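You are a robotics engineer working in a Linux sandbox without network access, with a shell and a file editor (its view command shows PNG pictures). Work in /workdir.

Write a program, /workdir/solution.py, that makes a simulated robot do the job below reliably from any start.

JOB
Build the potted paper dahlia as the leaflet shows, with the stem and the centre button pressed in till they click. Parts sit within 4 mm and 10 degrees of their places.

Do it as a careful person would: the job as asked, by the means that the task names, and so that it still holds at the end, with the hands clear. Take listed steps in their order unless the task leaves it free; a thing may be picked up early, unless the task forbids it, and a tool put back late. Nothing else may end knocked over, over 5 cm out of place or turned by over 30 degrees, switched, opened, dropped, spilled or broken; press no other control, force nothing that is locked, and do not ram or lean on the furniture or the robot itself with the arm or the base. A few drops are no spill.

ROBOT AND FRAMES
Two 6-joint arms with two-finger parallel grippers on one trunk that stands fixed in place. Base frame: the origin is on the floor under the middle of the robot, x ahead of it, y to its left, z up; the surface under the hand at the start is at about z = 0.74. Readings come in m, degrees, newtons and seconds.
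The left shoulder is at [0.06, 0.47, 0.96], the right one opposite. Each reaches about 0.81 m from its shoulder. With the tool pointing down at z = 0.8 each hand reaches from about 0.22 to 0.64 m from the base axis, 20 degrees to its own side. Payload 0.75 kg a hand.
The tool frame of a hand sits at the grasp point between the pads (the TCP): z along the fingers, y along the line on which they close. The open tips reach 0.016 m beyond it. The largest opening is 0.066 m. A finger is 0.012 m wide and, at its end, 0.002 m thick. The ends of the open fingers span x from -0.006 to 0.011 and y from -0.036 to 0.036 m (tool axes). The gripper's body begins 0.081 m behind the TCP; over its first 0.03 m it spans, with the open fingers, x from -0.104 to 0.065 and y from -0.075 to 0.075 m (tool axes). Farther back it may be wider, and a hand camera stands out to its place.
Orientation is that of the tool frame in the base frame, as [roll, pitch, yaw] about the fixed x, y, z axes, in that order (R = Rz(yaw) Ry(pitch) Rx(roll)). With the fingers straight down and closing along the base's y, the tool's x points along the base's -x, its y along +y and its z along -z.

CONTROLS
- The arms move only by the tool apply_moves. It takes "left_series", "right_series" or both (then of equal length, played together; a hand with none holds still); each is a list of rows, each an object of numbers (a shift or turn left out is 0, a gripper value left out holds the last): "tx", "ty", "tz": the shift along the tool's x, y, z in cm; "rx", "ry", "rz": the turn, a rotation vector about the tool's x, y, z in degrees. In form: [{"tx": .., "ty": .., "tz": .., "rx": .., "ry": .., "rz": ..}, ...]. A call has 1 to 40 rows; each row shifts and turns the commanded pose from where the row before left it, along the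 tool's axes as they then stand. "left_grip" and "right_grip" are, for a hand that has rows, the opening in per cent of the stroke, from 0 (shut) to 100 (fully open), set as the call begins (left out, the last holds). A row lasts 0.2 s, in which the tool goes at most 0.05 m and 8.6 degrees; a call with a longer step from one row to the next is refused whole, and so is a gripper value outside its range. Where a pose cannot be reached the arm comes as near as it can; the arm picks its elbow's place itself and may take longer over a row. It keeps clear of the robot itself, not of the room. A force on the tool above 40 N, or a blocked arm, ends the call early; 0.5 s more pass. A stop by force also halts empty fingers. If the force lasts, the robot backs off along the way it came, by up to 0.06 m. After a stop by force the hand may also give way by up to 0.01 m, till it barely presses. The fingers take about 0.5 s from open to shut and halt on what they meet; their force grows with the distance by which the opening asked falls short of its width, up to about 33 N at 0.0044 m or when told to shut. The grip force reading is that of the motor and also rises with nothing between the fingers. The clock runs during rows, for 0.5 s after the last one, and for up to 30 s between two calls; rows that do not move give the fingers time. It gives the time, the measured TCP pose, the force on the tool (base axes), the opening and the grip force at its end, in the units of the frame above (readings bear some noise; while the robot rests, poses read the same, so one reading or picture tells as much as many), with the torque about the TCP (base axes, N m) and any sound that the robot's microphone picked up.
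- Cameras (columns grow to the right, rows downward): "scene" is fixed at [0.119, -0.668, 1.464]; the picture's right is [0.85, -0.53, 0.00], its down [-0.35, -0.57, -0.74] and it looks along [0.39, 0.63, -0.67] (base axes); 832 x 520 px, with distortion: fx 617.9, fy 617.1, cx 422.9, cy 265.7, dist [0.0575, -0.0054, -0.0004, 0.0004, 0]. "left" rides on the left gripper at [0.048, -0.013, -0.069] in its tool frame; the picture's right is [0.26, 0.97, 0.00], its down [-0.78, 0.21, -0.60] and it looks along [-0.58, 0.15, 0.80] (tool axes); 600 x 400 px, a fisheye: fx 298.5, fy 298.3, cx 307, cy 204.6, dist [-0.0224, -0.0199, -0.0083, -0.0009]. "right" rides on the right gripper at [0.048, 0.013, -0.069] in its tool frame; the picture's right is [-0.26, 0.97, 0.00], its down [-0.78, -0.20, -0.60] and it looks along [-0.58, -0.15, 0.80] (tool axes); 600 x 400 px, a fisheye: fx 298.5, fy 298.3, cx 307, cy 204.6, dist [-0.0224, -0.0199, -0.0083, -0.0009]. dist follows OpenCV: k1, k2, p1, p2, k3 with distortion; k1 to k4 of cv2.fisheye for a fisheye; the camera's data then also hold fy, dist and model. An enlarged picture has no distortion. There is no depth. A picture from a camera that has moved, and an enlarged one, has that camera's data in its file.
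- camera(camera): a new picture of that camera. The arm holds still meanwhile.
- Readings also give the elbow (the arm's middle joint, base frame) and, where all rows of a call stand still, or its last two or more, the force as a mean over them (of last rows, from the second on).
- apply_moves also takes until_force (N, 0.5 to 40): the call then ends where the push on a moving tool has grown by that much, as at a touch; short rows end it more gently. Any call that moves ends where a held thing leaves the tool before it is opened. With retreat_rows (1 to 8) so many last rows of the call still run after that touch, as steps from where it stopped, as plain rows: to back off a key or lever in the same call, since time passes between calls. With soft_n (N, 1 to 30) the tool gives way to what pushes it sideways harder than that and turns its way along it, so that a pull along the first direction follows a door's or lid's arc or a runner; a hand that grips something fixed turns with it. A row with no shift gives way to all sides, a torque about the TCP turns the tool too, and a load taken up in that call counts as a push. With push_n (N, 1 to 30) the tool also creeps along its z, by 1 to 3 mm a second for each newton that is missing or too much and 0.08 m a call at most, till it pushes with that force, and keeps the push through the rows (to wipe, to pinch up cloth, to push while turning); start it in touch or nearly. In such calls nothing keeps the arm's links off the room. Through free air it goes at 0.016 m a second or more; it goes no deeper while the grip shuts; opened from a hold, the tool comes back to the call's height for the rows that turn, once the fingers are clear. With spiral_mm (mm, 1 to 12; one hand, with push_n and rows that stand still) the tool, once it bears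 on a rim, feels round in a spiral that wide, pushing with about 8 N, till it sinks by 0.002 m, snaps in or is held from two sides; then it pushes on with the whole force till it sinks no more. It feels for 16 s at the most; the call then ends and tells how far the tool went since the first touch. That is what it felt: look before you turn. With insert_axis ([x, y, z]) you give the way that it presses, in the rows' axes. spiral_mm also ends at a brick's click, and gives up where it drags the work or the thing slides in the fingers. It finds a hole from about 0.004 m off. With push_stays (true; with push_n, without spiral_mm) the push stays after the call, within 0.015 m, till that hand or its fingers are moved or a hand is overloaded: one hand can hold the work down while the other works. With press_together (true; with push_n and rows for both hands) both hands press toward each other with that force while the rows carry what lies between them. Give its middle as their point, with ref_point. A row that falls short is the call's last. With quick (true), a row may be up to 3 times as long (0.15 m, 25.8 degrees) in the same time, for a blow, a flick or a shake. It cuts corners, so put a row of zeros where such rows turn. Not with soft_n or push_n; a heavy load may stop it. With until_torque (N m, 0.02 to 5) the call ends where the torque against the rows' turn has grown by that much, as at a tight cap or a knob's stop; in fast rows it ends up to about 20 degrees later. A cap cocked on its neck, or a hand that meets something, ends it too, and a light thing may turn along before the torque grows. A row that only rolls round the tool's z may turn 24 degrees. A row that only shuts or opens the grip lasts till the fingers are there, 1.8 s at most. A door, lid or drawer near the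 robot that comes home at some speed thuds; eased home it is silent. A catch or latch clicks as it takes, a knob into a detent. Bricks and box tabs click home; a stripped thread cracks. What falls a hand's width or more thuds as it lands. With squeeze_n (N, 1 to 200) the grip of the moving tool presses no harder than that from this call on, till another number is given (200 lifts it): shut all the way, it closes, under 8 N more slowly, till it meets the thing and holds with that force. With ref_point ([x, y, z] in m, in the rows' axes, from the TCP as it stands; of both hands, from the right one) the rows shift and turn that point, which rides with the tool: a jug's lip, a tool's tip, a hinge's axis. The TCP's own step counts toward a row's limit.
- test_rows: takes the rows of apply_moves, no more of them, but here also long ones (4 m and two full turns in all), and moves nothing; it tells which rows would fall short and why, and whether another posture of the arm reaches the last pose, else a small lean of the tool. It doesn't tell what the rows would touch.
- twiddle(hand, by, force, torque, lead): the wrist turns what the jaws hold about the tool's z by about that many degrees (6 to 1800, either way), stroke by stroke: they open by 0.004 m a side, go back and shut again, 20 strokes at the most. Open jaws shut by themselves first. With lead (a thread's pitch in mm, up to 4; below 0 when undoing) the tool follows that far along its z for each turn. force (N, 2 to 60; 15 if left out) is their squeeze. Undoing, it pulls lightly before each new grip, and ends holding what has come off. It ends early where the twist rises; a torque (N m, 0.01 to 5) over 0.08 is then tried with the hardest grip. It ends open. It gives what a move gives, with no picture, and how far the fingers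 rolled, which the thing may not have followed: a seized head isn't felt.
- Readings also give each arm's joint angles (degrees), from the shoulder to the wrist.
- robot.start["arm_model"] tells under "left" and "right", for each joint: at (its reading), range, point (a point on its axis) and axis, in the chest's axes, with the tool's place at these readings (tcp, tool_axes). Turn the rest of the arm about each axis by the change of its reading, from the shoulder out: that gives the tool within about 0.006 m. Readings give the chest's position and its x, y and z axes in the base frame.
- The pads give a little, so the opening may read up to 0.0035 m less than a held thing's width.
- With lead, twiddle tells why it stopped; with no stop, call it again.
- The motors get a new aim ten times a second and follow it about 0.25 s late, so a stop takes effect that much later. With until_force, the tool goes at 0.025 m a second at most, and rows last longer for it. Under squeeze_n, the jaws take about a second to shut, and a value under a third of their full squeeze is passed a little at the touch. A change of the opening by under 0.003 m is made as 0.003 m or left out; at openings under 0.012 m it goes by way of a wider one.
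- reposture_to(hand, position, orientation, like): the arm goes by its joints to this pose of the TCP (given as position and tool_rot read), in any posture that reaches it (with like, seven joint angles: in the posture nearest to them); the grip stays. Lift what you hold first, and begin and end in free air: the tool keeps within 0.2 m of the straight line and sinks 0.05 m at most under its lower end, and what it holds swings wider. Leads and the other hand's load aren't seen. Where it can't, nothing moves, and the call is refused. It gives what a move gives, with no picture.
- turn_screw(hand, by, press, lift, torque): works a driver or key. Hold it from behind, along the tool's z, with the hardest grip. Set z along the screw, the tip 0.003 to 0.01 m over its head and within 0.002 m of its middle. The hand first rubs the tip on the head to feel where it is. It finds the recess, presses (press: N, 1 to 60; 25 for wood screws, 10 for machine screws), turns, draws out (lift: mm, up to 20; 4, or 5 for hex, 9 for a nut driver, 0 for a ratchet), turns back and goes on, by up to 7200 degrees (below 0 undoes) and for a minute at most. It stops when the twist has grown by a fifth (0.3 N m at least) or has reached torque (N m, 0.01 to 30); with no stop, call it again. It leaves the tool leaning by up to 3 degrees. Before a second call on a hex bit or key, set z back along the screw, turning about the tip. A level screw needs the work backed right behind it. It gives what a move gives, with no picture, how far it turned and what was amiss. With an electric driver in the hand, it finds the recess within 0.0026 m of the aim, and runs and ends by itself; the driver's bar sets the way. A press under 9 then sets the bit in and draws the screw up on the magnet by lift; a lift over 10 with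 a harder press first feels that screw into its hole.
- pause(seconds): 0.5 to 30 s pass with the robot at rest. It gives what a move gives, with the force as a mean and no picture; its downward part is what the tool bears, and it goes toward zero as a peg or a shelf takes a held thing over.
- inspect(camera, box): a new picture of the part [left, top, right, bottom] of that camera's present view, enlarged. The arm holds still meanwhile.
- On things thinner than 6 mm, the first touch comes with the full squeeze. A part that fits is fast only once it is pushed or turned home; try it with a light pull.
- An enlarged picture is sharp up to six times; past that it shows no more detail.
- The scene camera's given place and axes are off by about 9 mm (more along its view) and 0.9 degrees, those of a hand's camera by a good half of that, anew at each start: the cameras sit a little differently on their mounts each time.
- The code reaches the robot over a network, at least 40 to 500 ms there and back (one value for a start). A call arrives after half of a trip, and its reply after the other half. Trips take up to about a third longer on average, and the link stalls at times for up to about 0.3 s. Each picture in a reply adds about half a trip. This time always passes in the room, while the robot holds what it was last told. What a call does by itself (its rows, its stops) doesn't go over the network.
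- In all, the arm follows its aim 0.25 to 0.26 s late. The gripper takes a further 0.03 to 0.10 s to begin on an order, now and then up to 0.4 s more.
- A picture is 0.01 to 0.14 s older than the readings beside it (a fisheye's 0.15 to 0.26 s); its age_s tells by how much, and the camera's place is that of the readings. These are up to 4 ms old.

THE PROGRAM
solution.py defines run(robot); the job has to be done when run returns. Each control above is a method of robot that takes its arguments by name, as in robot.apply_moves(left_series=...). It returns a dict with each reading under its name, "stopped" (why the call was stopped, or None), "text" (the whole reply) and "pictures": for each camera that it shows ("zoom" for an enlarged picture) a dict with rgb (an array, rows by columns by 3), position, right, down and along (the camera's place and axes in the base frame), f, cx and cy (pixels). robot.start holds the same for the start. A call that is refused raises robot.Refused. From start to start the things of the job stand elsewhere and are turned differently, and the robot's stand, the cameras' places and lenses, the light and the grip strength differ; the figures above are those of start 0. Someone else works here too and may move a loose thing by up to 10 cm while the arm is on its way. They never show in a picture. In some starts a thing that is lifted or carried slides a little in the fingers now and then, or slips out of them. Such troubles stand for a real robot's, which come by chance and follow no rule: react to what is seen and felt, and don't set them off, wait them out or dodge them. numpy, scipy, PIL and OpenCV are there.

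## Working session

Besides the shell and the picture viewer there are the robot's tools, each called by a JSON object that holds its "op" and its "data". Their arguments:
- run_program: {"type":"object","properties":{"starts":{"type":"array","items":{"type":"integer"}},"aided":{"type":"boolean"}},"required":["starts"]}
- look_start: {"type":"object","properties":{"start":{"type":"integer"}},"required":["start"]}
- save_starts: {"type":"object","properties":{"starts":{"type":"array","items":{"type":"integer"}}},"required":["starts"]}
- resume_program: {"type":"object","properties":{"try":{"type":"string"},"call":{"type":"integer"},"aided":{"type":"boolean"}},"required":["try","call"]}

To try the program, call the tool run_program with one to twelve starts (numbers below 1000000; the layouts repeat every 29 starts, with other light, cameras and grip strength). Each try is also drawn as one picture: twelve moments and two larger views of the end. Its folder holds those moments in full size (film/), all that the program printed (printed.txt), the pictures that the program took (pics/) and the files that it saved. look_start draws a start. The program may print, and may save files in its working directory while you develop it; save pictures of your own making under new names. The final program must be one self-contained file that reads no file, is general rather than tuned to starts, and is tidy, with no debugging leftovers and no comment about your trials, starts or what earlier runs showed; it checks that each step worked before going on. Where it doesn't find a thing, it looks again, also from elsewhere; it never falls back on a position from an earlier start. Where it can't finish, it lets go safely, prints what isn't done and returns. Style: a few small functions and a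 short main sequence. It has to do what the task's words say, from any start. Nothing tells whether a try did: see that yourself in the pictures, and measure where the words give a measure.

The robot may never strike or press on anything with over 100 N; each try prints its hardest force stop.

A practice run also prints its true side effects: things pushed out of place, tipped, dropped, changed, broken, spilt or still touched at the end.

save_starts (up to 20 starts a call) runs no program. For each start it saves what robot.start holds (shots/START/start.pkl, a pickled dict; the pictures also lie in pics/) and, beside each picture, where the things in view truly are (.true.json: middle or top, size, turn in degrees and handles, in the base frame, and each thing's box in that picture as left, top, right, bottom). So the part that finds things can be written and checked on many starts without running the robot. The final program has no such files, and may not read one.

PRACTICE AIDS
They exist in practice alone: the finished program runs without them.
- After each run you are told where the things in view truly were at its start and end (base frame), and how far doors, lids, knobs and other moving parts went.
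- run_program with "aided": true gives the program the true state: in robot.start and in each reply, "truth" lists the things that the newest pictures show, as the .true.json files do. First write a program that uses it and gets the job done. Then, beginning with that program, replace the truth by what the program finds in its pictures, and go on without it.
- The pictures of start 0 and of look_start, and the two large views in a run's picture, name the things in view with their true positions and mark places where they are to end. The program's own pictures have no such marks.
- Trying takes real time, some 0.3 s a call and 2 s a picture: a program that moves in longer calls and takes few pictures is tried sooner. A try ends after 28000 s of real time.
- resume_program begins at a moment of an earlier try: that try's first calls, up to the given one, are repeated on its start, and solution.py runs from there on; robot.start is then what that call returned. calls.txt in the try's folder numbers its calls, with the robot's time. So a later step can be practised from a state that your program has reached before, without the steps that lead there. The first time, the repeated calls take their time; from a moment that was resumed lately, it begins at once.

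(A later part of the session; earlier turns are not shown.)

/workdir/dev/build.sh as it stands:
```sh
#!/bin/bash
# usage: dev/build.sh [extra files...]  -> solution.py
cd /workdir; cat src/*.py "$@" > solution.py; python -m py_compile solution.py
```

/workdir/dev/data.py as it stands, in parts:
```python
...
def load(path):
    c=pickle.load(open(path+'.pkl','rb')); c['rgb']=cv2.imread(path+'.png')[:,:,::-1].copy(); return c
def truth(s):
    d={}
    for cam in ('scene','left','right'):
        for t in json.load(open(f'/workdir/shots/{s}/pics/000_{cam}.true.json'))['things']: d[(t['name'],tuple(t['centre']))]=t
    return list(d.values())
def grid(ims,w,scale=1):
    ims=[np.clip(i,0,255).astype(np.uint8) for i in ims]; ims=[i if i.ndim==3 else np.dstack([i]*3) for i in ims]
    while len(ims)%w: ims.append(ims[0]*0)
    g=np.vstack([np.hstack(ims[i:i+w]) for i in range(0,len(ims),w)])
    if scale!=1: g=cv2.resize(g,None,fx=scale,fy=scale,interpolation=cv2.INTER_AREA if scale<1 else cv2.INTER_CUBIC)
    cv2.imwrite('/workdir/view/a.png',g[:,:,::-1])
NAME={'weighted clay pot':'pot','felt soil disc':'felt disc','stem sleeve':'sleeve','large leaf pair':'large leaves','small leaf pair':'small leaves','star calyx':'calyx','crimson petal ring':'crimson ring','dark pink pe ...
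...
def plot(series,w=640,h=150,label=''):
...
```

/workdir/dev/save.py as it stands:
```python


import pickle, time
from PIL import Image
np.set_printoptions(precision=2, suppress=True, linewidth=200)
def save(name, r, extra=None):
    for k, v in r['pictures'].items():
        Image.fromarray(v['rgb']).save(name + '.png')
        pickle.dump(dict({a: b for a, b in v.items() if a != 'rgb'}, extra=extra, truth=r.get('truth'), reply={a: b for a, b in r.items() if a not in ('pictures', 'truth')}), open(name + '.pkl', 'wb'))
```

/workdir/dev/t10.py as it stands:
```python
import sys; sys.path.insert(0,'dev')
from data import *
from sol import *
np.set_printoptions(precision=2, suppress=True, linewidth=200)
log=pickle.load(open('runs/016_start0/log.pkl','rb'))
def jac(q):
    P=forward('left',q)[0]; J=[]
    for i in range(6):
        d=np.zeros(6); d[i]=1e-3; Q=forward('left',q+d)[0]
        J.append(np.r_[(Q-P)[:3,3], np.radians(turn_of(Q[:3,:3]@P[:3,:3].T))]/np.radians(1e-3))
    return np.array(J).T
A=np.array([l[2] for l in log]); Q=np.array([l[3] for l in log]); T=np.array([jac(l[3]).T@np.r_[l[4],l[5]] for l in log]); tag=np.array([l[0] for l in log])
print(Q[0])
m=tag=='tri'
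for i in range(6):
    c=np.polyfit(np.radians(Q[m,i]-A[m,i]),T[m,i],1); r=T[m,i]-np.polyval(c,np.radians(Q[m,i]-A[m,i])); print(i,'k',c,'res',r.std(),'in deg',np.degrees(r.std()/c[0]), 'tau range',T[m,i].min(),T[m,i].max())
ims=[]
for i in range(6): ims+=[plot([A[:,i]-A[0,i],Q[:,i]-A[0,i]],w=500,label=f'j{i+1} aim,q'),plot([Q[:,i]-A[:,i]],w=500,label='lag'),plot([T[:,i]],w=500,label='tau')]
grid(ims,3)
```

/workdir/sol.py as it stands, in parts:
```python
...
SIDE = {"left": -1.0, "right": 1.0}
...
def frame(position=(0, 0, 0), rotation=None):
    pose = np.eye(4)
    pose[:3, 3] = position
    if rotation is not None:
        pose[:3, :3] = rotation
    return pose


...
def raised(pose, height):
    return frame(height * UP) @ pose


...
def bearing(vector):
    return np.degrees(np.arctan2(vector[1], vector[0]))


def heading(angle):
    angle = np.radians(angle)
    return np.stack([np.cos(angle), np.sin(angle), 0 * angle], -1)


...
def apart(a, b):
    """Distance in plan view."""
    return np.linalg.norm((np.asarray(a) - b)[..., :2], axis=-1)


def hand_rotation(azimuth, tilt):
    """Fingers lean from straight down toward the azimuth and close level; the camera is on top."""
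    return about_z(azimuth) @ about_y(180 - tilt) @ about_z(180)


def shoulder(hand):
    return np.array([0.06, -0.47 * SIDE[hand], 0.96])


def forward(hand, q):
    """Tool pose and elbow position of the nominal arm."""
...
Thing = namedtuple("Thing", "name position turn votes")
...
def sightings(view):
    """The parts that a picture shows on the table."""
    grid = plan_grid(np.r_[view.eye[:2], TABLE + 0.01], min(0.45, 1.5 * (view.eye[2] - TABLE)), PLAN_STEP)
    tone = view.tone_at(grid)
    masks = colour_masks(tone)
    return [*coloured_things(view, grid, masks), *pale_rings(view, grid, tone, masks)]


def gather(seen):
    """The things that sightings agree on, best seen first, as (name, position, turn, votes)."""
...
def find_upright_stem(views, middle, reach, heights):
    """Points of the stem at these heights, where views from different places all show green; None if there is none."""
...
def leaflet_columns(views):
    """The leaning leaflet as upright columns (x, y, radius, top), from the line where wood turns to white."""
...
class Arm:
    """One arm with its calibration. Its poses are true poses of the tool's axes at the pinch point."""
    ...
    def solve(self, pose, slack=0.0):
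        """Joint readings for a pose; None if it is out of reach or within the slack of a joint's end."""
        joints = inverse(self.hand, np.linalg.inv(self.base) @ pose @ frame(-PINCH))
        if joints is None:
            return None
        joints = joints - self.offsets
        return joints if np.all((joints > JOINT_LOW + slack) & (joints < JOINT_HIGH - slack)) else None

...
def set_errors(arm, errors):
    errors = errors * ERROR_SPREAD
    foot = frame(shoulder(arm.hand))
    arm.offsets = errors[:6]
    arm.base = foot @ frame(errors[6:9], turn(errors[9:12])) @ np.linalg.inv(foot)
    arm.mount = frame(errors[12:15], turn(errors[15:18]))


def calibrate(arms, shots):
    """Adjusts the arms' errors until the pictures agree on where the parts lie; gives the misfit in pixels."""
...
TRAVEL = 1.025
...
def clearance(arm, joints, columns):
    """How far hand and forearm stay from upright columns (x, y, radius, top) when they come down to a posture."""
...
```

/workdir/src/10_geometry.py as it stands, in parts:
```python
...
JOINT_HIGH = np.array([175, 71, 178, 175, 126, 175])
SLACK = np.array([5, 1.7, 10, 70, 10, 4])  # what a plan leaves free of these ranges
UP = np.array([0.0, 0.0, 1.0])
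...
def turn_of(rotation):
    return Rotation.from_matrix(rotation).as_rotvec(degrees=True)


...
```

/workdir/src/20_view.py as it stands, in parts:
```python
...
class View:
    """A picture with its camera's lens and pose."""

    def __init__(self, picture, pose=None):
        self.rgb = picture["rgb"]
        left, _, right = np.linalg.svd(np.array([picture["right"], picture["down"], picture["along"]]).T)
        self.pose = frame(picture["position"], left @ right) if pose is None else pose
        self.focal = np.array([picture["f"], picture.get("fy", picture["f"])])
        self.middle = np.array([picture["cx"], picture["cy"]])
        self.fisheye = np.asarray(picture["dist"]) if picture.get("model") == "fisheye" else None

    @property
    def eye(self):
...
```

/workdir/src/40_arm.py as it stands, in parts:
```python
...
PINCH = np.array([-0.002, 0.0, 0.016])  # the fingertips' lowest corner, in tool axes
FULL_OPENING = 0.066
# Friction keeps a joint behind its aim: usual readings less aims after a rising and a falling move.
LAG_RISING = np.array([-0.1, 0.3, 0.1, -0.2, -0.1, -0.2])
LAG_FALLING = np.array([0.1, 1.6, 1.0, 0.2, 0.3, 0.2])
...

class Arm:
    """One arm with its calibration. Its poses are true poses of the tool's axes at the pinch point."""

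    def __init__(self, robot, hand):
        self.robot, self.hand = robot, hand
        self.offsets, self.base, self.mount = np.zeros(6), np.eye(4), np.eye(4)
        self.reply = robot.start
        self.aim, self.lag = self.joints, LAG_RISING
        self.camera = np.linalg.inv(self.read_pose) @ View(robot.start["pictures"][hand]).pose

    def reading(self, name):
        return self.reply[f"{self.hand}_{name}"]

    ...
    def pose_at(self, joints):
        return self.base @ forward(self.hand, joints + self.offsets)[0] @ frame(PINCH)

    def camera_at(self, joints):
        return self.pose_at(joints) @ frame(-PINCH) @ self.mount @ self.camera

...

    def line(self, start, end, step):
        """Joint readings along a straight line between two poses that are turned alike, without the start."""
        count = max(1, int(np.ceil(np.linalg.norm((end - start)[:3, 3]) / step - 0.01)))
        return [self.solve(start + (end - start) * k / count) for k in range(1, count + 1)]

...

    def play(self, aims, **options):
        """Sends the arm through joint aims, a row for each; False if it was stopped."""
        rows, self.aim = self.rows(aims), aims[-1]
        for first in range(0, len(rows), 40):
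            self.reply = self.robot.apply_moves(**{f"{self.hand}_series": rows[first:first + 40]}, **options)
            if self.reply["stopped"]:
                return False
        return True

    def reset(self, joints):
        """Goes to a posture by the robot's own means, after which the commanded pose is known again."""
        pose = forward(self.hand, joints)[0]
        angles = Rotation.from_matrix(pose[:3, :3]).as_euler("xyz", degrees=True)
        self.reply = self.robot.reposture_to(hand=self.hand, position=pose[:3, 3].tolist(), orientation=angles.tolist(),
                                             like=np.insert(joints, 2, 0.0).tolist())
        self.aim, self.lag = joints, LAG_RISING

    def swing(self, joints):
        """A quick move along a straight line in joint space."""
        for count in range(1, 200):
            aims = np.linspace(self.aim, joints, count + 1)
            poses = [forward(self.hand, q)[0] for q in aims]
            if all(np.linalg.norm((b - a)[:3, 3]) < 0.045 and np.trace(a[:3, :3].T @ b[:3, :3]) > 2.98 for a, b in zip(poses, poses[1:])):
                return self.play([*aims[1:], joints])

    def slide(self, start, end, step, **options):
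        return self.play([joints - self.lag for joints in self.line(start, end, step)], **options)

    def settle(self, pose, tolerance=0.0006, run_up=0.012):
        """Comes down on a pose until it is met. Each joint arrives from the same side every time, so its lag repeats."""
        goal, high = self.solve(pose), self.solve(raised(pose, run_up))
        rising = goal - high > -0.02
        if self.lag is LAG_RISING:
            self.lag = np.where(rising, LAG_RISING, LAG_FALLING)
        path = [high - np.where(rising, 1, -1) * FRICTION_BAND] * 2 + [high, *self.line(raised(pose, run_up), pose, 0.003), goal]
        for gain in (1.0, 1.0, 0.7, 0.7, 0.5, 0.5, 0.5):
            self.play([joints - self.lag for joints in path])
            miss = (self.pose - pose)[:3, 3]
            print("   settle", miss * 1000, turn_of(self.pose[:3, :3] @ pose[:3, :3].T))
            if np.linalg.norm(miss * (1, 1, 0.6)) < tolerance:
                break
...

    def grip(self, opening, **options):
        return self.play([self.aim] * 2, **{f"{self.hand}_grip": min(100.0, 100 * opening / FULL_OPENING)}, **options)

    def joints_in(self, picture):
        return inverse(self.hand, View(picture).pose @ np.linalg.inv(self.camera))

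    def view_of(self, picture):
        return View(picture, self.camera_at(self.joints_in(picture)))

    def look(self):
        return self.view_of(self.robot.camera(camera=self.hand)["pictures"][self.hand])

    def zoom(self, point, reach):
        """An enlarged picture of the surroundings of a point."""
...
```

View /workdir/view/a.png

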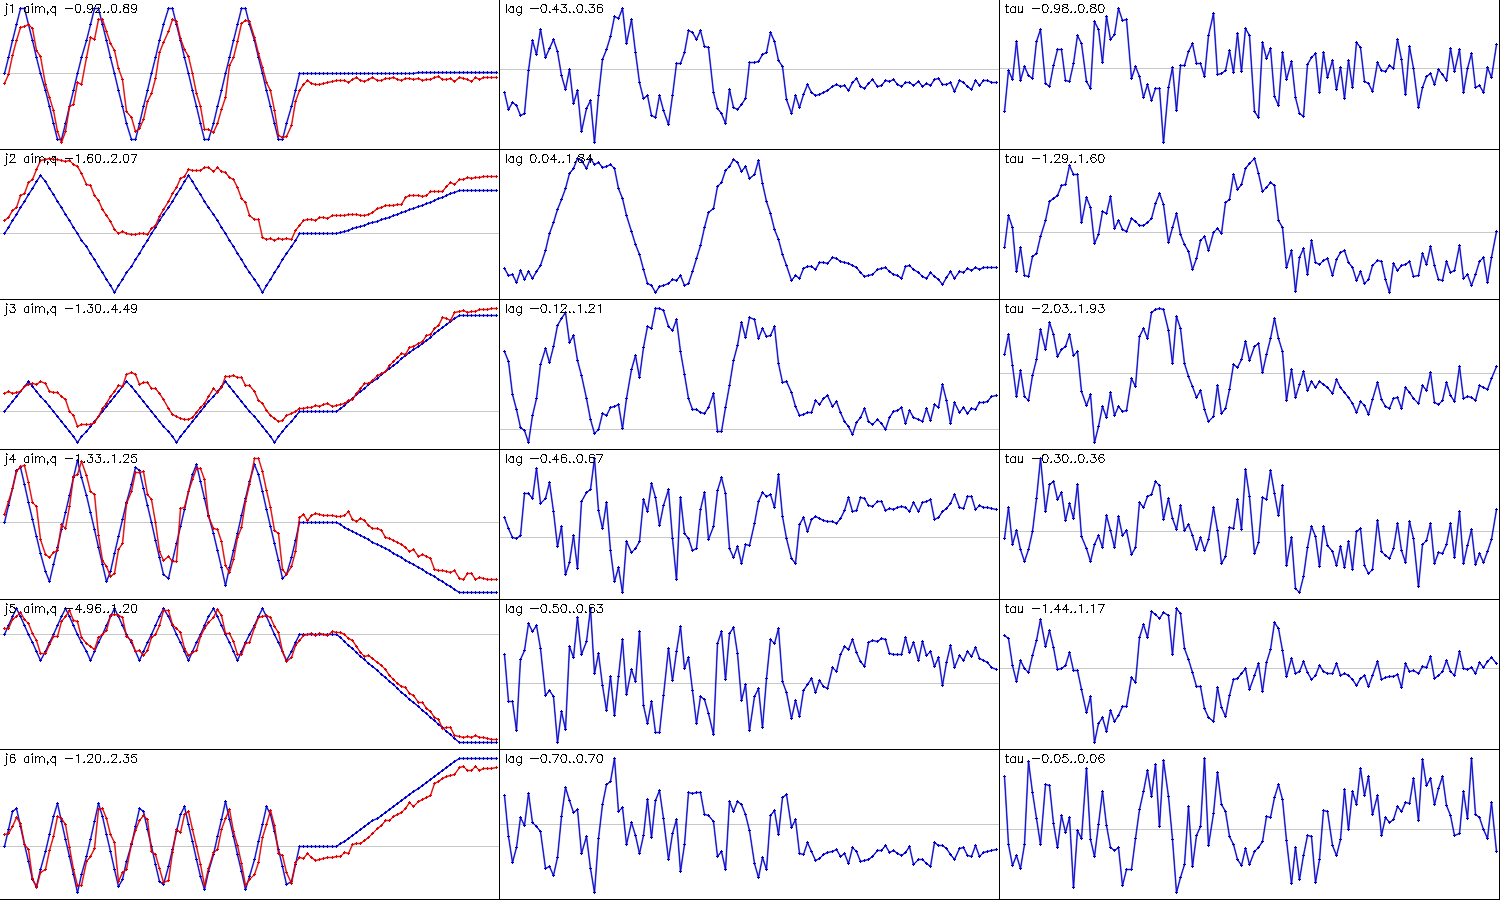

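```bash
cd /workdir && cat > /tmp/p.py <<'E'
exec(open('dev/t10.py').read().split("m=tag=='tri'")[0])
np.set_printoptions(precision=2, suppress=True, linewidth=200, formatter={'float':lambda x:'%6.2f'%x})
for n in range(73,len(log)):
    if 83<n<100 or n<78 and n>73: pass
    P=forward('left',Q[n])[0]; C=forward('left',A[n])[0]
    print(tag[n][:4],'%.1f'%log[n][1], Q[n]-Q[n-1], (P-C)[:3,3]*1000)
E
python /tmp/p.py | sed -n '1,2p;6,48p'
```

```text
[  52.72   14.62   85.51  -21.38   59.5  -134.85]
rese 78.6 [  0.08   0.13   0.01   0.06   0.22  -0.01] [  0.45   0.67  -4.22]
paus 85.2 [  0.00   0.09  -0.04  -0.01   0.10   0.02] [  0.15   1.17  -5.62]
paus 86.8 [  0.01  -0.00   0.06  -0.02  -0.05   0.04] [  0.05   1.17  -5.92]
paus 88.5 [  0.01  -0.01   0.03  -0.01  -0.02   0.02] [ -0.05   1.17  -6.02]
paus 90.1 [  0.02   0.08  -0.10  -0.00   0.17   0.01] [ -0.15   1.17  -6.22]
paus 91.7 [  0.01  -0.01   0.05  -0.01  -0.03   0.03] [ -0.25   1.17  -6.42]
down 92.6 [ -0.01  -0.01   0.04  -0.00  -0.03   0.00] [ -0.25   1.28  -5.52]
down 93.4 [  0.01   0.01   0.06   0.03  -0.10   0.10] [ -0.35   1.09  -4.92]
down 94.3 [ -0.03   0.02   0.10   0.07  -0.20  -0.02] [ -0.25   0.89  -4.62]
down 95.1 [  0.05   0.00   0.07  -0.15  -0.08   0.24] [ -0.25   0.80  -3.83]
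down 96.0 [  0.02   0.01   0.26  -0.03  -0.28   0.03] [ -0.55   0.71  -4.23]
down 96.8 [ -0.05  -0.03   0.19   0.06  -0.24  -0.02] [ -0.55   0.81  -4.03]
down 97.6 [ -0.01  -0.02   0.24  -0.04  -0.21   0.08] [ -0.65   1.12  -4.13]
down 98.5 [  0.03   0.04   0.01  -0.10   0.04   0.09] [ -0.65   1.22  -3.43]
down 99.4 [  0.03   0.06   0.11  -0.05  -0.15   0.10] [ -0.75   1.03  -3.43]
down 100.2 [ -0.04   0.10   0.19  -0.01  -0.18   0.14] [ -0.65   1.34  -4.33]
down 101.1 [  0.01   0.05   0.10  -0.04  -0.14   0.08] [ -0.65   1.24  -4.24]
down 101.9 [  0.03   0.05   0.07  -0.12  -0.18   0.13] [ -0.45   0.95  -3.84]
down 102.8 [ -0.00  -0.01   0.27  -0.02  -0.28   0.00] [ -0.65   1.06  -4.14]
down 103.7 [  0.01   0.00   0.19  -0.05  -0.18   0.10] [ -0.85   1.16  -4.14]
down 104.5 [ -0.03   0.02   0.15  -0.03  -0.17   0.05] [ -0.75   1.37  -4.04]
down 105.3 [ -0.02   0.01   0.17  -0.04  -0.17   0.06] [ -0.74   1.57  -3.94]
down 106.2 [  0.03   0.20  -0.01  -0.05  -0.02   0.11] [ -0.64   1.28  -4.54]
down 107.0 [  0.00   0.05   0.27  -0.08  -0.29   0.14] [ -0.74   1.39  -5.24]
down 107.9 [ -0.02  -0.01   0.06   0.03  -0.08  -0.11] [ -0.74   1.39  -4.44]
down 108.7 [  0.02   0.00   0.12  -0.13  -0.32   0.13] [ -0.44   0.90  -3.75]
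down 109.5 [ -0.03  -0.01   0.12   0.03  -0.00   0.08] [ -0.64   1.41  -3.45]
down 110.4 [  0.01   0.01   0.26  -0.04  -0.28   0.03] [ -0.94   1.41  -3.85]
down 111.2 [ -0.01   0.12   0.02  -0.03  -0.13   0.05] [ -0.64   1.12  -3.85]
down 112.1 [  0.04   0.00   0.29  -0.21  -0.29   0.33] [ -0.74   1.32  -4.15]
down 112.9 [  0.00  -0.00   0.10  -0.03  -0.09   0.05] [ -0.84   1.43  -3.65]
down 113.8 [ -0.03  -0.01   0.35   0.01  -0.40   0.08] [ -1.04   1.64  -4.35]
down 114.6 [  0.00   0.14  -0.02  -0.03   0.03   0.05] [ -0.94   1.64  -4.45]
down 115.5 [  0.01   0.13  -0.11  -0.01  -0.01   0.02] [ -0.64   1.15  -3.86]
down 116.3 [ -0.05  -0.06   0.34   0.03  -0.35   0.03] [ -0.84   1.56  -4.16]
down 117.1 [  0.06   0.14   0.03  -0.15  -0.06   0.20] [ -0.84   1.26  -4.36]
stil 118.0 [ -0.01  -0.00   0.05  -0.01  -0.04   0.01] [ -0.84   1.36  -4.56]
stil 118.8 [ -0.02   0.05  -0.06   0.10   0.07  -0.09] [ -0.84   1.36  -4.76]
stil 119.7 [ -0.02  -0.02   0.06  -0.00  -0.04  -0.00] [ -0.84   1.56  -4.86]
stil 120.5 [  0.05   0.04  -0.02  -0.11   0.07   0.11] [ -0.94   1.56  -5.06]
stil 121.4 [ -0.03  -0.03   0.08   0.03  -0.09  -0.11] [ -0.94   1.66  -5.26]
stil 122.2 [  0.03   0.03  -0.00  -0.02  -0.01   0.04] [ -1.04   1.46  -5.46]
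stil 123.1 [  0.00   0.00   0.01  -0.00  -0.02   0.01] [ -1.04   1.46  -5.56]
stil 124.0 [ -0.01  -0.00   0.05  -0.01  -0.04   0.01] [ -1.04   1.56  -5.76]
```

```bash
cd /workdir
cat > /tmp/p.py <<'E'
import sys; sys.path.insert(0,'dev')
from data import *
from sol import *
np.set_printoptions(precision=0, suppress=True, linewidth=200)
class R: start=pickle.load(open('shots/0/start.pkl','rb'))
arms=[Arm(R,h) for h in SIDE]
SL=np.array([5,1.7,10,8,10,4])
for s in range(20):
    T={NAME.get(t['name']):np.array(t['centre']) for t in truth(s)}
    if 'pot' not in T or 'stem' not in T: continue
    o=[]
    for a in arms:
        for n in ('stem','pot'):
            p=np.r_[T[n][:2],0.845]; ok=[]
            for sk in range(-100,101,5):
                P=frame(p,hand_rotation(bearing(p-shoulder(a.hand))+sk,62)); lo,hi=a.solve(P,SL),a.solve(raised(P,0.18),SL)
                if lo is not None and hi is not None and clearance(a,lo,np.array([[9,9,0,0.]]))>0 and abs(lo-hi).max()<100 and min(lo[4],hi[4])>20: ok.append(sk)
            neg=[k for k in ok if k<0]; pos=[k for k in ok if k>0]
            o.append('%s-%s %.2f %s %s'%(a.hand[0],n,apart(p,shoulder(a.hand)),(neg[0],neg[-1]) if neg else '-',(pos[0],pos[-1]) if pos else '-'))
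    print(s,' | '.join(o))
a=arms[0]
for d in (0.46,0.55,0.65):
  for sk in (10,25,45,70):
    p=shoulder('left')+d*heading(-50.); p[2]=0.845; P=frame(p,hand_rotation(-50+sk,62)); print(d,sk,a.solve(P),a.solve(raised(P,0.18)))
E
python /tmp/p.py
```

```text
0 l-stem 0.64 (-60, -15) (15, 60) | l-pot 0.60 (-70, -15) (15, 30) | r-stem 0.69 (-45, -20) (20, 45) | r-pot 0.51 (-95, -15) (15, 95)
1 l-stem 0.69 (-45, -20) (20, 45) | l-pot 0.60 (-70, -15) (15, 70) | r-stem 0.69 (-45, -20) (20, 45) | r-pot 0.63 (-65, -15) (15, 65)
2 l-stem 0.66 (-55, -15) (15, 55) | l-pot 0.59 (-75, -15) (15, 75) | r-stem 0.84 - - | r-pot 0.71 (-40, -20) (20, 40)
3 l-stem 0.58 (-80, -15) (15, 80) | l-pot 0.55 (-85, -15) (15, 85) | r-stem 0.78 - - | r-pot 0.66 (-55, -15) (15, 55)
4 l-stem 0.67 (-50, -15) (15, 50) | l-pot 0.65 (-55, -15) (15, 55) | r-stem 0.74 (-25, -20) (20, 25) | r-pot 0.57 (-80, -15) (15, 80)
5 l-stem 0.66 (-55, -15) (15, 55) | l-pot 0.46 (-100, -15) (15, 100) | r-stem 0.72 (-30, -20) (20, 30) | r-pot 0.64 (-25, -15) (15, 60)
6 l-stem 0.68 (-45, -20) (20, 45) | l-pot 0.63 (-65, -15) (15, 65) | r-stem 0.68 (-45, -20) (20, 45) | r-pot 0.59 (-75, -15) (15, 75)
7 l-stem 0.62 (-65, -15) (15, 65) | l-pot 0.46 (-100, -15) (15, 100) | r-stem 0.89 - - | r-pot 0.71 (-40, -20) (20, 40)
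8 l-stem 0.69 (-45, -20) (20, 45) | l-pot 0.50 (-95, -15) (15, 95) | r-stem 0.87 - - | r-pot 0.65 (-60, -15) (15, 60)
9 l-stem 0.66 (-55, -15) (15, 55) | l-pot 0.63 (-65, -15) (15, 65) | r-stem 0.74 (-25, -20) (20, 25) | r-pot 0.59 (-75, -15) (15, 75)
10 l-stem 0.65 (-55, -15) (15, 55) | l-pot 0.60 (-75, -15) (15, 75) | r-stem 0.82 - - | r-pot 0.69 (-45, -20) (20, 45)
11 l-stem 0.62 (-65, -15) (15, 65) | l-pot 0.54 (-90, -15) (15, 90) | r-stem 0.77 - - | r-pot 0.69 (-45, -20) (20, 45)
12 l-stem 0.66 (-55, -15) (15, 55) | l-pot 0.62 (-65, -15) (15, 65) | r-stem 0.71 (-40, -20) (20, 40) | r-pot 0.57 (-80, -15) (15, 80)
13 l-stem 0.65 (-60, -15) (15, 60) | l-pot 0.58 (-80, -15) (15, 80) | r-stem 0.81 - - | r-pot 0.69 (-45, -20) (20, 45)
14 l-stem 0.71 (-40, -20) (20, 40) | l-pot 0.67 (-50, -20) (20, 50) | r-stem 0.70 (-40, -20) (20, 40) | r-pot 0.57 (-80, -15) (15, 80)
15 l-stem 0.71 (-40, -20) (20, 40) | l-pot 0.58 (-75, -15) (15, 75) | r-stem 0.79 - - | r-pot 0.70 (-40, -20) (20, 40)
16 l-stem 0.63 (-60, -15) (15, 60) | l-pot 0.52 (-95, -15) (15, 95) | r-stem 0.86 - - | r-pot 0.71 (-40, -20) (20, 40)
17 l-stem 0.65 (-60, -15) (15, 60) | l-pot 0.63 (-60, -15) (15, 60) | r-stem 0.77 - - | r-pot 0.61 (-70, -15) (15, 70)
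18 l-stem 0.65 (-55, -15) (15, 55) | l-pot 0.58 (-80, -15) (15, 80) | r-stem 0.76 (-15, -15) (15, 15) | r-pot 0.66 (-55, -15) (15, 55)
19 l-stem 0.56 (-85, -15) (15, 85) | l-pot 0.56 (-85, -15) (15, 85) | r-stem 0.71 (-40, -20) (20, 40) | r-pot 0.56 (-80, -15) (15, 80)
0.46 10 [  57.   19.  137. -156.   40.  -10.] [ 57. -10. 127. -84.  15. -88.]
0.46 25 [  66.   22.  132. -124.   44.  -24.] [ 66.  -5. 122. -79.  36. -82.]
0.46 45 [ 72.  27. 120. -92.  55. -38.] [ 72.   4. 111. -71.  60. -76.]
0.46 70 [ 74.  37. 100. -67.  73. -46.] [ 74.  18.  91. -62.  85. -71.]
0.55 10 [  55.   28.  117. -152.   30.  -17.] [  55.    6.  108.  -72.   14. -101.]
0.55 25 [  62.   31.  112. -118.   37.  -37.] [ 62.  10. 103. -74.  34. -90.]
0.55 45 [ 68.  37.  99. -87.  52. -52.] [ 68.  19.  90. -68.  58. -84.]
0.55 70 [ 70.  49.  74. -66.  75. -60.] [ 70.  35.  64. -62.  86. -82.]
0.65 10 [  54.   41.   91. -136.   18.  -36.] [  54.   24.   82.  -45.   18. -130.]
0.65 25 [  60.   44.   85. -100.   31.  -61.] [  60.   28.   75.  -60.   35. -107.]
0.65 45 [ 65.  52.  68. -76.  52. -73.] [  65.   39.   57.  -61.   61. -100.]
0.65 70 None None
```

```bash
cd /workdir && python - <<'E'
s=open('src/40_arm.py').read()
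a=s.index('# Friction keeps'); b=s.index('class Arm')
s=s[:a]+'''SAG = np.array([0.0, 0.95, 0.55, 0.0, 0.1, 0.0])  # how far the joints usually hang from their aims
FRICTION = np.array([0.15, 0.65, 0.45, 0.2, 0.25, 0.3])  # and how far they trail them on top of that


'''+s[b:]
s=s.replace("self.aim, self.lag = self.joints, LAG_RISING\n        self.camera","self.aim, self.goal, self.sag, self.sense = self.joints, self.joints, SAG, np.zeros(6)\n        self.camera")
a=s.index('    def line('); b=s.index('    def grip(')
s=s[:a]+'''    def play(self, aims, **options):
        """Sends the arm through joint aims, a row for each; False if it was stopped."""
        poses = [forward(self.hand, joints)[0] for joints in [self.aim, *aims]]
        steps = [np.linalg.inv(a) @ b for a, b in zip(poses, poses[1:])]
        rows = [dict(zip(("tx", "ty", "tz", "rx", "ry", "rz"), np.r_[100 * s[:3, 3], turn_of(s[:3, :3])].tolist())) for s in steps]
        self.aim = aims[-1]
        for first in range(0, len(rows), 40):
            self.reply = self.robot.apply_moves(**{f"{self.hand}_series": rows[first:first + 40]}, **options)
            if self.reply["stopped"]:
                return False
        return True

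    def path(self, joints, stride):
        """Aims on the way to a posture: straight in joint space, but with the shoulder keeping the hand from sinking."""
        for count in range(1, 200):
            aims = np.linspace(self.aim, joints, count + 1)
            places = np.array([forward(self.hand, q)[0][:3, 3] for q in aims])
            sinking = np.linspace(places[0, 2], places[-1, 2], count + 1) - places[:, 2]
            aims[:, 1] -= np.degrees(np.maximum(sinking, 0) / apart(places, shoulder(self.hand)))
            poses = [forward(self.hand, q)[0] for q in aims]
            if all(np.linalg.norm((b - a)[:3, 3]) < stride and np.trace(a[:3, :3].T @ b[:3, :3]) > 2.98 for a, b in zip(poses, poses[1:])):
                return aims[1:]

    def reset(self, goal):
        """Goes to a posture by the robot's own means, after which the commanded pose is known again."""
        self.aim, self.goal, self.sag = goal - SAG, goal, SAG
        pose = forward(self.hand, self.aim)[0]
        angles = Rotation.from_matrix(pose[:3, :3]).as_euler("xyz", degrees=True)
        self.reply = self.robot.reposture_to(hand=self.hand, position=pose[:3, 3].tolist(), orientation=angles.tolist(),
                                             like=np.insert(self.aim, 2, 0.0).tolist())

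    def swing(self, pose):
        """A long move through free air."""
        goal = self.solve(pose)
        self.play([*self.path(goal - SAG, 0.045), goal - SAG])
        self.reset(goal)

    def step(self, pose, gain=0.7, **options):
        """A short move that leads each joint by its friction and its sag, and learns the sag from the miss."""
        goal = self.solve(pose)
        self.sense = np.where(abs(goal - self.goal) > 0.25 * FRICTION, np.sign(goal - self.goal), self.sense)
        free = self.play(self.path(goal - self.sag + self.sense * FRICTION, 0.02), **options)
        self.goal, self.sag = goal, self.sag + gain * (self.joints - goal)
        return free

    def lower(self, pose, tolerance=0.001):
        """Comes straight down on a pose in ever shorter steps; True if it is met."""
        height = (self.pose - pose)[2, 3]
        for _ in range(40):
            miss = (self.pose - pose)[:3, 3]
            TRACE.append((self.reply['time'], height, miss * 1000, self.reading('ft_force')))
            if miss[2] < 0.0007 and apart(miss, 0) < tolerance or miss[2] < -0.002:
                break
            height = max(0.0, height - np.clip(0.4 * height, 0.001, 0.06))
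            if not self.step(raised(pose, height)):
                return False
        return abs(miss[2]) < 0.002 and apart(miss, 0) < tolerance

    def lift(self, pose, height):
        """Goes straight up from a pose, slowly at first."""
        for rise in (0.004, 0.01, 0.02, 0.04, 0.08, 0.14, 0.2):
            if (self.pose - pose)[2, 3] < rise < 0.8 * height:
                self.step(raised(pose, rise))
        self.step(raised(pose, height))

'''+s[b:]
s=s.replace('''        return View(picture, self.camera_at(self.joints_in(picture)))
''','''        joints = self.joints_in(picture)
        return View(picture, self.camera_at(joints), self.pose_at(joints))
''').replace('''        return self.view_of(self.robot.camera(camera=self.hand)["pictures"][self.hand])''','''        self.picture = self.robot.camera(camera=self.hand)
        return self.view_of(self.picture["pictures"][self.hand])''').replace("FULL_OPENING = 0.066\n","FULL_OPENING = 0.066\nTRACE = []\n")
open('src/40_arm.py','w').write(s)
s=open('src/20_view.py').read()
s=s.replace('''    """A picture with its camera's lens and pose."""

    def __init__(self, picture, pose=None):
        self.rgb = picture["rgb"]''','''    """A picture with its camera's lens and pose, and the pose of the hand that took it."""

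    def __init__(self, picture, pose=None, hand=None):
        self.rgb, self.hand = picture["rgb"], hand''')
open('src/20_view.py','w').write(s)
s=open('src/10_geometry.py').read().replace("SLACK = np.array([5, 1.7, 10, 70, 10, 4])","SLACK = np.array([5, 1.7, 10, 45, 14, 4])")
open('src/10_geometry.py','w').write(s)
E
cat > dev/common.py <<'E'
import os
SURVEY = [(0.30, 0.14, 1.03, -20, 26), (0.38, 0.30, 1.08, -55, 42), (0.55, 0.28, 1.03, -25, 32), (0.45, 0.08, 1.05, -45, 40),
          (0.32, 0.12, 1.03, 60, 24), (0.36, 0.02, 1.08, 25, 46), (0.53, 0.12, 1.04, 50, 30), (0.48, 0.28, 1.03, 20, 40), (0.28, 0.28, 1.04, 35, 35)]
def perch(arm, x, y, z, skew, tilt):
    p = np.array([x, -SIDE[arm.hand] * y, z])
    return frame(p, hand_rotation(bearing(p - shoulder(arm.hand)) - SIDE[arm.hand] * skew, tilt))
def rest(a): a.swing(perch(a, 0.25, 0.42, 1.05, -25 if a.aim[5] > 0 else 25, 20))
def boot(robot):
    arms = [Arm(robot, h) for h in SIDE]
    key = '/workdir/dev/cache_%d_%d.pkl' % tuple(np.round(np.array(robot.start['left_position'][:2]) * 1e4))
    for a in arms: a.reset(a.solve(perch(a, 0.25, 0.42, 1.05, -25, 20)))
    if os.path.exists(key):
        x, things, stem, leaflet = pickle.load(open(key, 'rb'))
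        for a, e in zip(arms, np.split(x[:36], 2)): set_errors(a, e)
        return arms, [Thing(*t) for t in things], stem, leaflet
    shots = []
    for a in arms:
        for n, s in enumerate(SURVEY):
            a.swing(perch(a, *s) @ frame(PINCH)); r = robot.camera(camera=a.hand); save(f'{a.hand}_{n}', r); shots.append((a, r['pictures'][a.hand]))
        rest(a)
    log('misfit', calibrate(arms, shots))
    V = [a.view_of(p) for a, p in shots]
    things = gather([g for v in V for g in sightings(v)])
    things = [t for t in things if t.votes > 2]
    stem = find_upright_stem(V, np.array([.5, .05]), .4, [.81, .86, .91, .95]); leaflet = leaflet_columns(V)
    pickle.dump((calibrate.debug[0], [tuple(t) for t in things], stem, leaflet), open(key, 'wb'))
    return arms, things, stem, leaflet
def keep(label, a, **extra):
    v = a.view_of(list(a.picture['pictures'].values())[0])
    save(label, a.picture, dict(extra, cam=v.pose, pose=v.hand, hand=a.hand, gap=a.reading('finger_gap')))
def log(*o):
    with open('out.txt', 'a') as f: print(*o, file=f)
def trace(label):
    log(label)
    for t in TRACE: log('   %.1f h %.1f' % (t[0], t[1] * 1000), t[2], t[3])
    TRACE.clear()
E
cat > dev/e14.py <<'E'
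def run(robot):
    arms, things, stem, leaflet = boot(robot)
    a, b = arms
    pot = [t for t in things if t.name == 'pot'][0].position
    log(stem, pot)
    p = np.r_[stem[1][:2], 0.845]; az = bearing(p - shoulder('left')) - 28
    P = frame(p, hand_rotation(az, 64)) @ frame((-0.004, 0, 0.008))
    a.swing(raised(P, TRAVEL - P[2, 3])); a.look(); keep('s0', a, stem=stem)
    a.lower(raised(P, 0.03)); a.look(); keep('s1', a, stem=stem)
    a.lower(P); trace('down'); a.look(); keep('s2', a, stem=stem)
    a.grip(0, squeeze_n=200); log('shut', a.reading('finger_gap'), a.reading('grasp_force'), (a.pose - P)[:3, 3] * 1000); a.look(); keep('s3', a, stem=stem)
    a.lift(P, 0.08); log('up', a.reading('finger_gap'), (a.pose - P)[:3, 3] * 1000, a.reading('ft_force')); a.look(); keep('s4', a)
    h = np.r_[pot[:2], 0.787]; az = bearing(h - shoulder('left')) - 28
    Q = frame(h + (0.845 - 0.748) * UP, hand_rotation(az, 64)) @ frame((-0.004, 0, 0.008))
    a.swing(frame(-0.03 * heading(az) + 0.03 * heading(az - 90) + 0.045 * UP) @ Q); a.look(); keep('s5', a, hole=h); a.zoom(h, 0.03); keep('s6', a, hole=h)
    a.swing(raised(Q, 0.045)); a.lower(raised(Q, 0.012)); trace('pot'); a.look(); keep('s7', a, hole=h); a.zoom(h, 0.03); keep('s8', a, hole=h)
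    for n, sk in enumerate((12, 70)):
        az = bearing(h - shoulder('right')) + sk
        O = frame(h - 0.1 * heading(az) + 0.09 * UP, hand_rotation(az, 50))
        b.swing(raised(O, TRAVEL - O[2, 3])); b.lower(O, 0.003); trace('observer'); b.look(); keep(f'o{n}', b, hole=h); b.zoom(h, 0.03); keep(f'z{n}', b, hole=h); b.lift(O, TRAVEL - O[2, 3])
    rest(b)
E
dev/build.sh dev/save.py dev/common.py dev/e14.py
```

```text
(no output)
```

{"op": "run_program", "data": {"starts": [0]}}

```text
start 0: the program ran to its end; ended at 86 s after 85 calls; force stops 0; side effects: dh stem is still touched; picture: runs/017_start0/film.png
truly, at the start (base frame, m): weighted clay pot middle [0.351, -0.052, 0.765], turned -2.0 degrees; felt soil disc middle [0.247, -0.132, 0.745], turned 86.0 degrees; stem sleeve middle [0.457, 0.013, 0.75], turned -96.0 degrees; large leaf pair middle [0.528, 0.186, 0.746], turned 98.0 degrees; stem sleeve middle [0.548, -0.19, 0.75], turned 26.0 degrees; small leaf pair middle [0.447, -0.303, 0.746], turned -60.0 degrees; stem sleeve middle [0.431, 0.137, 0.75], turned 134.0 degrees; star calyx middle [0.284, 0.098, 0.746], turned -65.0 degrees; crimson petal ring middle [0.257, 0.244, 0.745], turned 74.0 degrees; dark pink petal ring middle [0.595, -0.333, 0.746], turned -95.0 degrees; rose pink petal ring middle [0.242, -0.28, 0.748], turned -51.0 degrees; coral petal ring middle [0.43, 0.212, 0.749], turned -1.0 degrees; peach petal ring middle [0.472, -0.137, 0.749], turned 12.0 degrees; cream petal ring middle [0.376, 0.116, 0.749], turned -10.0 degrees; stamen ring middle [0.255, -0.017, 0.745], turned -139.0 degrees; flower stem middle [0.529, 0.032, 0.858], turned 12.0 degrees
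truly, at the end (base frame, m): weighted clay pot middle [0.351, -0.052, 0.765], turned -2.0 degrees; felt soil disc middle [0.247, -0.132, 0.745], turned 86.0 degrees; stem sleeve middle [0.457, 0.013, 0.75], turned -96.0 degrees; large leaf pair middle [0.528, 0.186, 0.746], turned 98.0 degrees; stem sleeve middle [0.548, -0.19, 0.75], turned 26.0 degrees; small leaf pair middle [0.447, -0.303, 0.746], turned -60.0 degrees; stem sleeve middle [0.431, 0.137, 0.75], turned 134.0 degrees; star calyx middle [0.284, 0.098, 0.746], turned -65.0 degrees; crimson petal ring middle [0.257, 0.244, 0.745], turned 74.0 degrees; dark pink petal ring middle [0.595, -0.333, 0.746], turned -95.0 degrees; rose pink petal ring middle [0.242, -0.28, 0.748], turned -51.0 degrees; coral petal ring middle [0.43, 0.212, 0.749], turned -1.0 degrees; peach petal ring middle [0.472, -0.137, 0.749], turned 12.0 degrees; cream petal ring middle [0.376, 0.116, 0.749], turned -10.0 degrees; stamen ring middle [0.255, -0.017, 0.745], turned -139.0 degrees; flower stem middle [0.352, -0.05, 0.906], turned -9.0 degrees
```

```bash
cd /workdir && head -44 runs/017_start0/out.txt; python - <<'E'
import sys; sys.path.insert(0,'dev')
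from data import *
ims=[]
for n in ['s0','s2','s3','s4','s5','s7','o0','o1']:
    ims.append(cv2.imread(f'runs/017_start0/{n}.png')[:,:,::-1])
z=[cv2.resize(cv2.imread(f'runs/017_start0/{n}.png')[:,:,::-1],(400,400),interpolation=cv2.INTER_AREA) for n in ['s6','s8','z0','z1']]
z=np.hstack(z+[np.zeros((400,800,3),np.uint8)])
ims+=[z[:,600*i:600*i+600] for i in range(4)]
grid(ims,4,0.72)
E
```

```text
[[0.53 0.03 0.81]
 [0.53 0.03 0.86]
 [0.53 0.03 0.91]
 [0.53 0.03 0.95]] [ 0.35 -0.05  0.79]
down
   8.1 h 159.6 [ -0.96   1.88 159.59] [-2.5, 2.2, -0.2]
   9.9 h 99.6 [ 1.95  1.68 99.35] [0.2, 0.0, 1.4]
   11.0 h 59.8 [ 1.05  0.75 59.47] [0.9, -0.2, 1.7]
   12.0 h 35.9 [ 0.29  0.96 34.88] [1.0, -1.0, 1.5]
   13.0 h 21.5 [ 0.38 -0.14 22.08] [0.3, 0.3, 1.1]
   14.0 h 12.9 [ 0.41  0.19 13.  ] [1.5, -0.6, 1.6]
   14.8 h 7.7 [-1.09 -0.46  7.54] [1.0, -0.6, 1.5]
   15.7 h 4.6 [-0.33 -0.6   3.89] [-0.2, -0.6, 1.3]
   16.6 h 2.8 [-0.23 -0.89  2.47] [-0.3, 0.4, 1.3]
   17.4 h 1.7 [-1.41 -0.4   0.62] [-1.5, 0.6, 1.9]
   18.3 h 0.7 [-1.64 -0.51 -0.8 ] [-1.6, 0.5, 1.7]
   19.2 h 0.0 [-0.98 -0.17 -1.21] [-1.1, 1.8, 2.4]
   19.2 h 28.8 [-0.98 -0.17 28.79] [-1.1, 1.8, 2.4]
   20.5 h 17.3 [-1.12 -0.11 17.75] [-2.3, 0.5, 2.1]
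   21.3 h 10.4 [-1.28  0.65  8.  ] [-4.2, 2.1, 2.9]
   22.2 h 6.2 [1.06 0.3  8.75] [-1.6, 1.1, 2.5]
   23.0 h 3.7 [1.36 0.45 4.89] [-2.5, 1.3, 1.5]
   23.9 h 2.2 [0.63 0.59 2.32] [-2.7, 2.0, 1.4]
   24.8 h 1.2 [-0.12  0.9  -0.44] [-3.2, 1.2, 1.7]
shut 0.0062 32.8 [-0.28 -0.1  -0.03]
up 0.0062 [ 2.31 -0.9  84.22] [1.3, -0.7, -2.0]
pot
   37.9 h 36.8 [-2.36  0.5  36.84] [-3.1, 4.0, 0.8]
   38.8 h 22.1 [-1.43 -0.83 21.28] [-0.4, 0.3, 0.7]
   39.6 h 13.3 [-0.42 -0.42 14.15] [-0.2, -1.0, 1.2]
   40.5 h 8.0 [ 0.3  -0.34  8.14] [1.1, -0.1, 2.2]
   41.3 h 4.8 [ 0.49 -0.24  4.21] [0.1, 0.1, 1.5]
   42.2 h 2.9 [ 0.47 -0.14  3.  ] [0.2, -1.0, 1.6]
   43.0 h 1.7 [0.16 0.07 2.18] [0.4, -0.2, 1.3]
   43.9 h 0.7 [0.36 0.29 0.65] [1.6, -0.5, 2.0]
observer
   48.1 h 150.6 [ -1.92  -1.98 150.6 ] [-2.7, -2.2, 0.2]
   49.5 h 90.6 [ 0.2   0.49 93.5 ] [0.5, -0.8, 1.5]
   50.6 h 54.4 [-0.87  0.62 54.94] [0.0, 0.0, 1.6]
   51.6 h 32.6 [ 1.36 -0.43 32.99] [-0.1, -0.2, 1.0]
   52.5 h 19.6 [ 1.71 -0.95 19.38] [0.5, 0.5, 2.0]
   53.4 h 11.7 [-1.56  0.95 11.44] [-0.9, 0.7, 0.9]
   54.3 h 7.0 [-0.23  0.25  6.67] [-0.2, -0.2, 1.7]
   55.1 h 4.2 [-0.58 -0.02  4.35] [-0.3, 0.4, 1.5]
```

View /workdir/view/a.png

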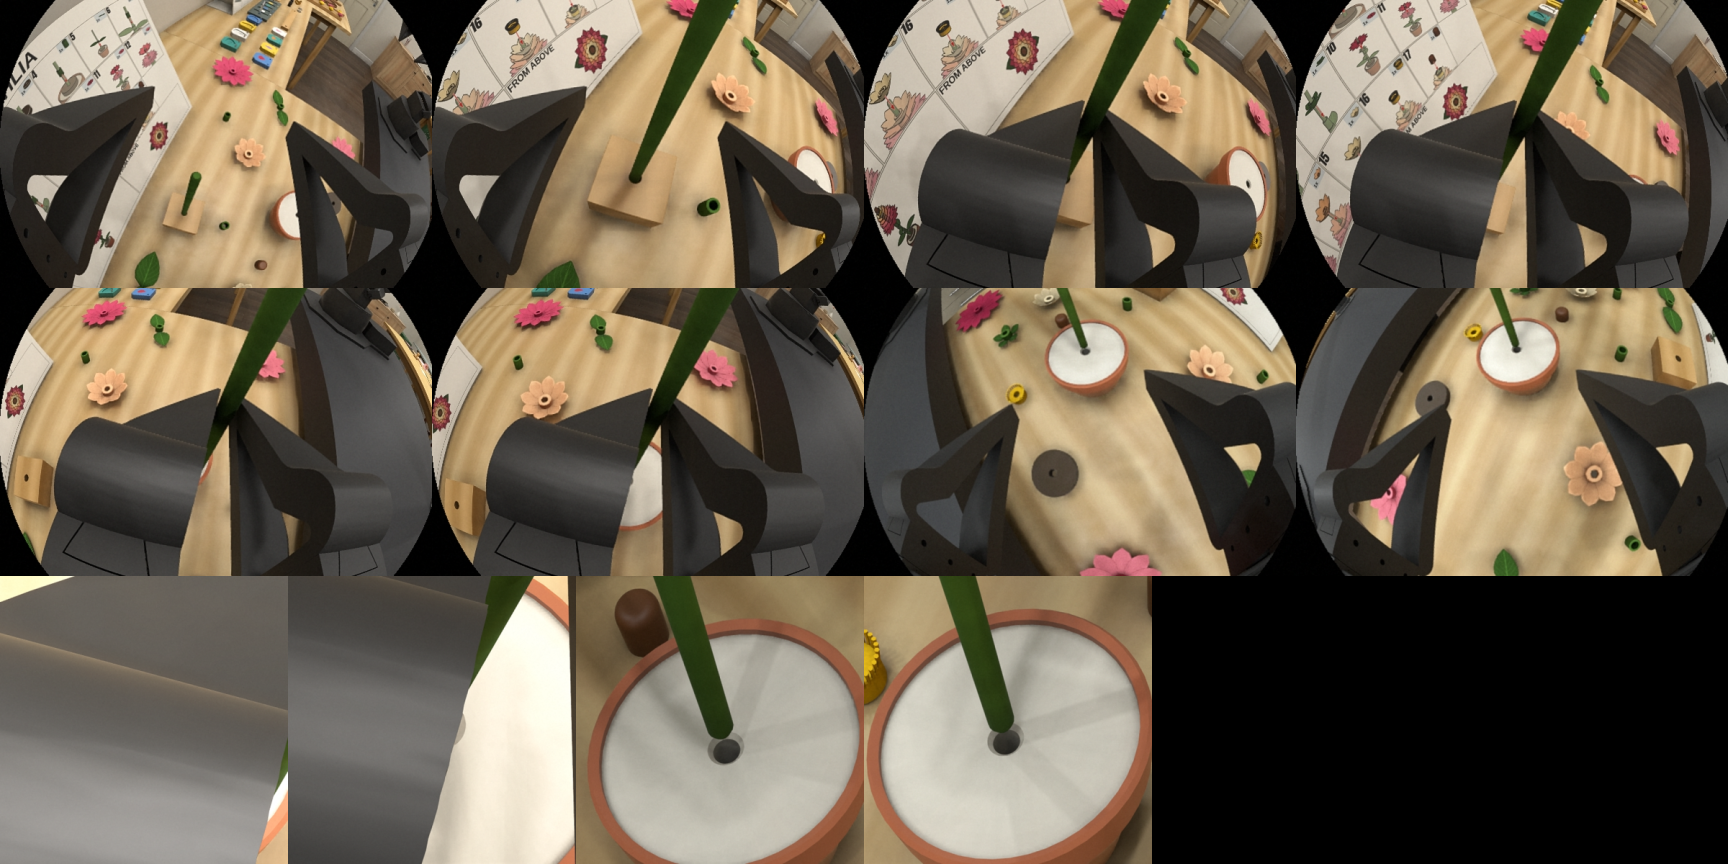

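```bash
cd /workdir
cat > dev/e15.py <<'E'
def run(robot):
    arms, things, stem, leaflet = boot(robot)
    a, b = arms; out = []
    first = robot.start['left_position'][0] < 0.35
    variants = [(0.5, 0, 0), (0.3, 0, 0), (0.75, 0, 0)] if first else [(0.5, 1, 0), (0.5, 2, 0), (0.5, 0, 1)]
    for x, y, z, sk in [(0.36, 0.05, 0.99, 25), (0.42, -0.05, 0.99, 40), (0.3, 0.1, 0.99, 60), (0.45, 0.12, 0.99, 12), (0.33, 0.3, 0.79, 30), (0.46, 0.33, 0.79, 20), (0.44, 0.2, 0.79, 50), (0.3, 0.2, 0.8, 12)]:
        p = np.array([x, y, z]); P = frame(p, hand_rotation(bearing(p - shoulder('left')) + sk, 30))
        for v in variants:
            gain, extra, even = v
            top = max(1.025, z + 0.04); h = top - z
            a.swing(raised(P, h)); sag = SAG; tr = []
            sense = np.sign(a.solve(raised(P, h - 0.02)) - a.solve(raised(P, h))) * (abs(a.solve(raised(P, h - 0.02)) - a.solve(raised(P, h))) > 0.1)
            while h > -0.0059:
                h -= np.clip(0.4 * h, 0.002 if even else 0.001, 0.06) if not even or h > 0.02 else 0.002
                if h < -0.0009: h = -0.006
                goal = a.solve(raised(P, h)); aim = goal - sag + sense * FRICTION
                path = list(a.path(aim, 0.02))
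                if extra == 1: path += [aim] * 2
                if extra == 2: path += [aim + (0, 0, 0, 0, 0, 1.5), aim]
                a.play(path); sag = sag + gain * (a.joints - goal)
                tr.append((h, *(a.pose - raised(P, h))[:3, 3], *(a.joints - goal)))
            out.append((v, (x, y, z, sk), np.array(tr)))
            a.step(raised(P, top - z))
    pickle.dump(out, open('log.pkl', 'wb'))
E
dev/build.sh dev/save.py dev/common.py dev/e15.py
```

```text
(no output)
```

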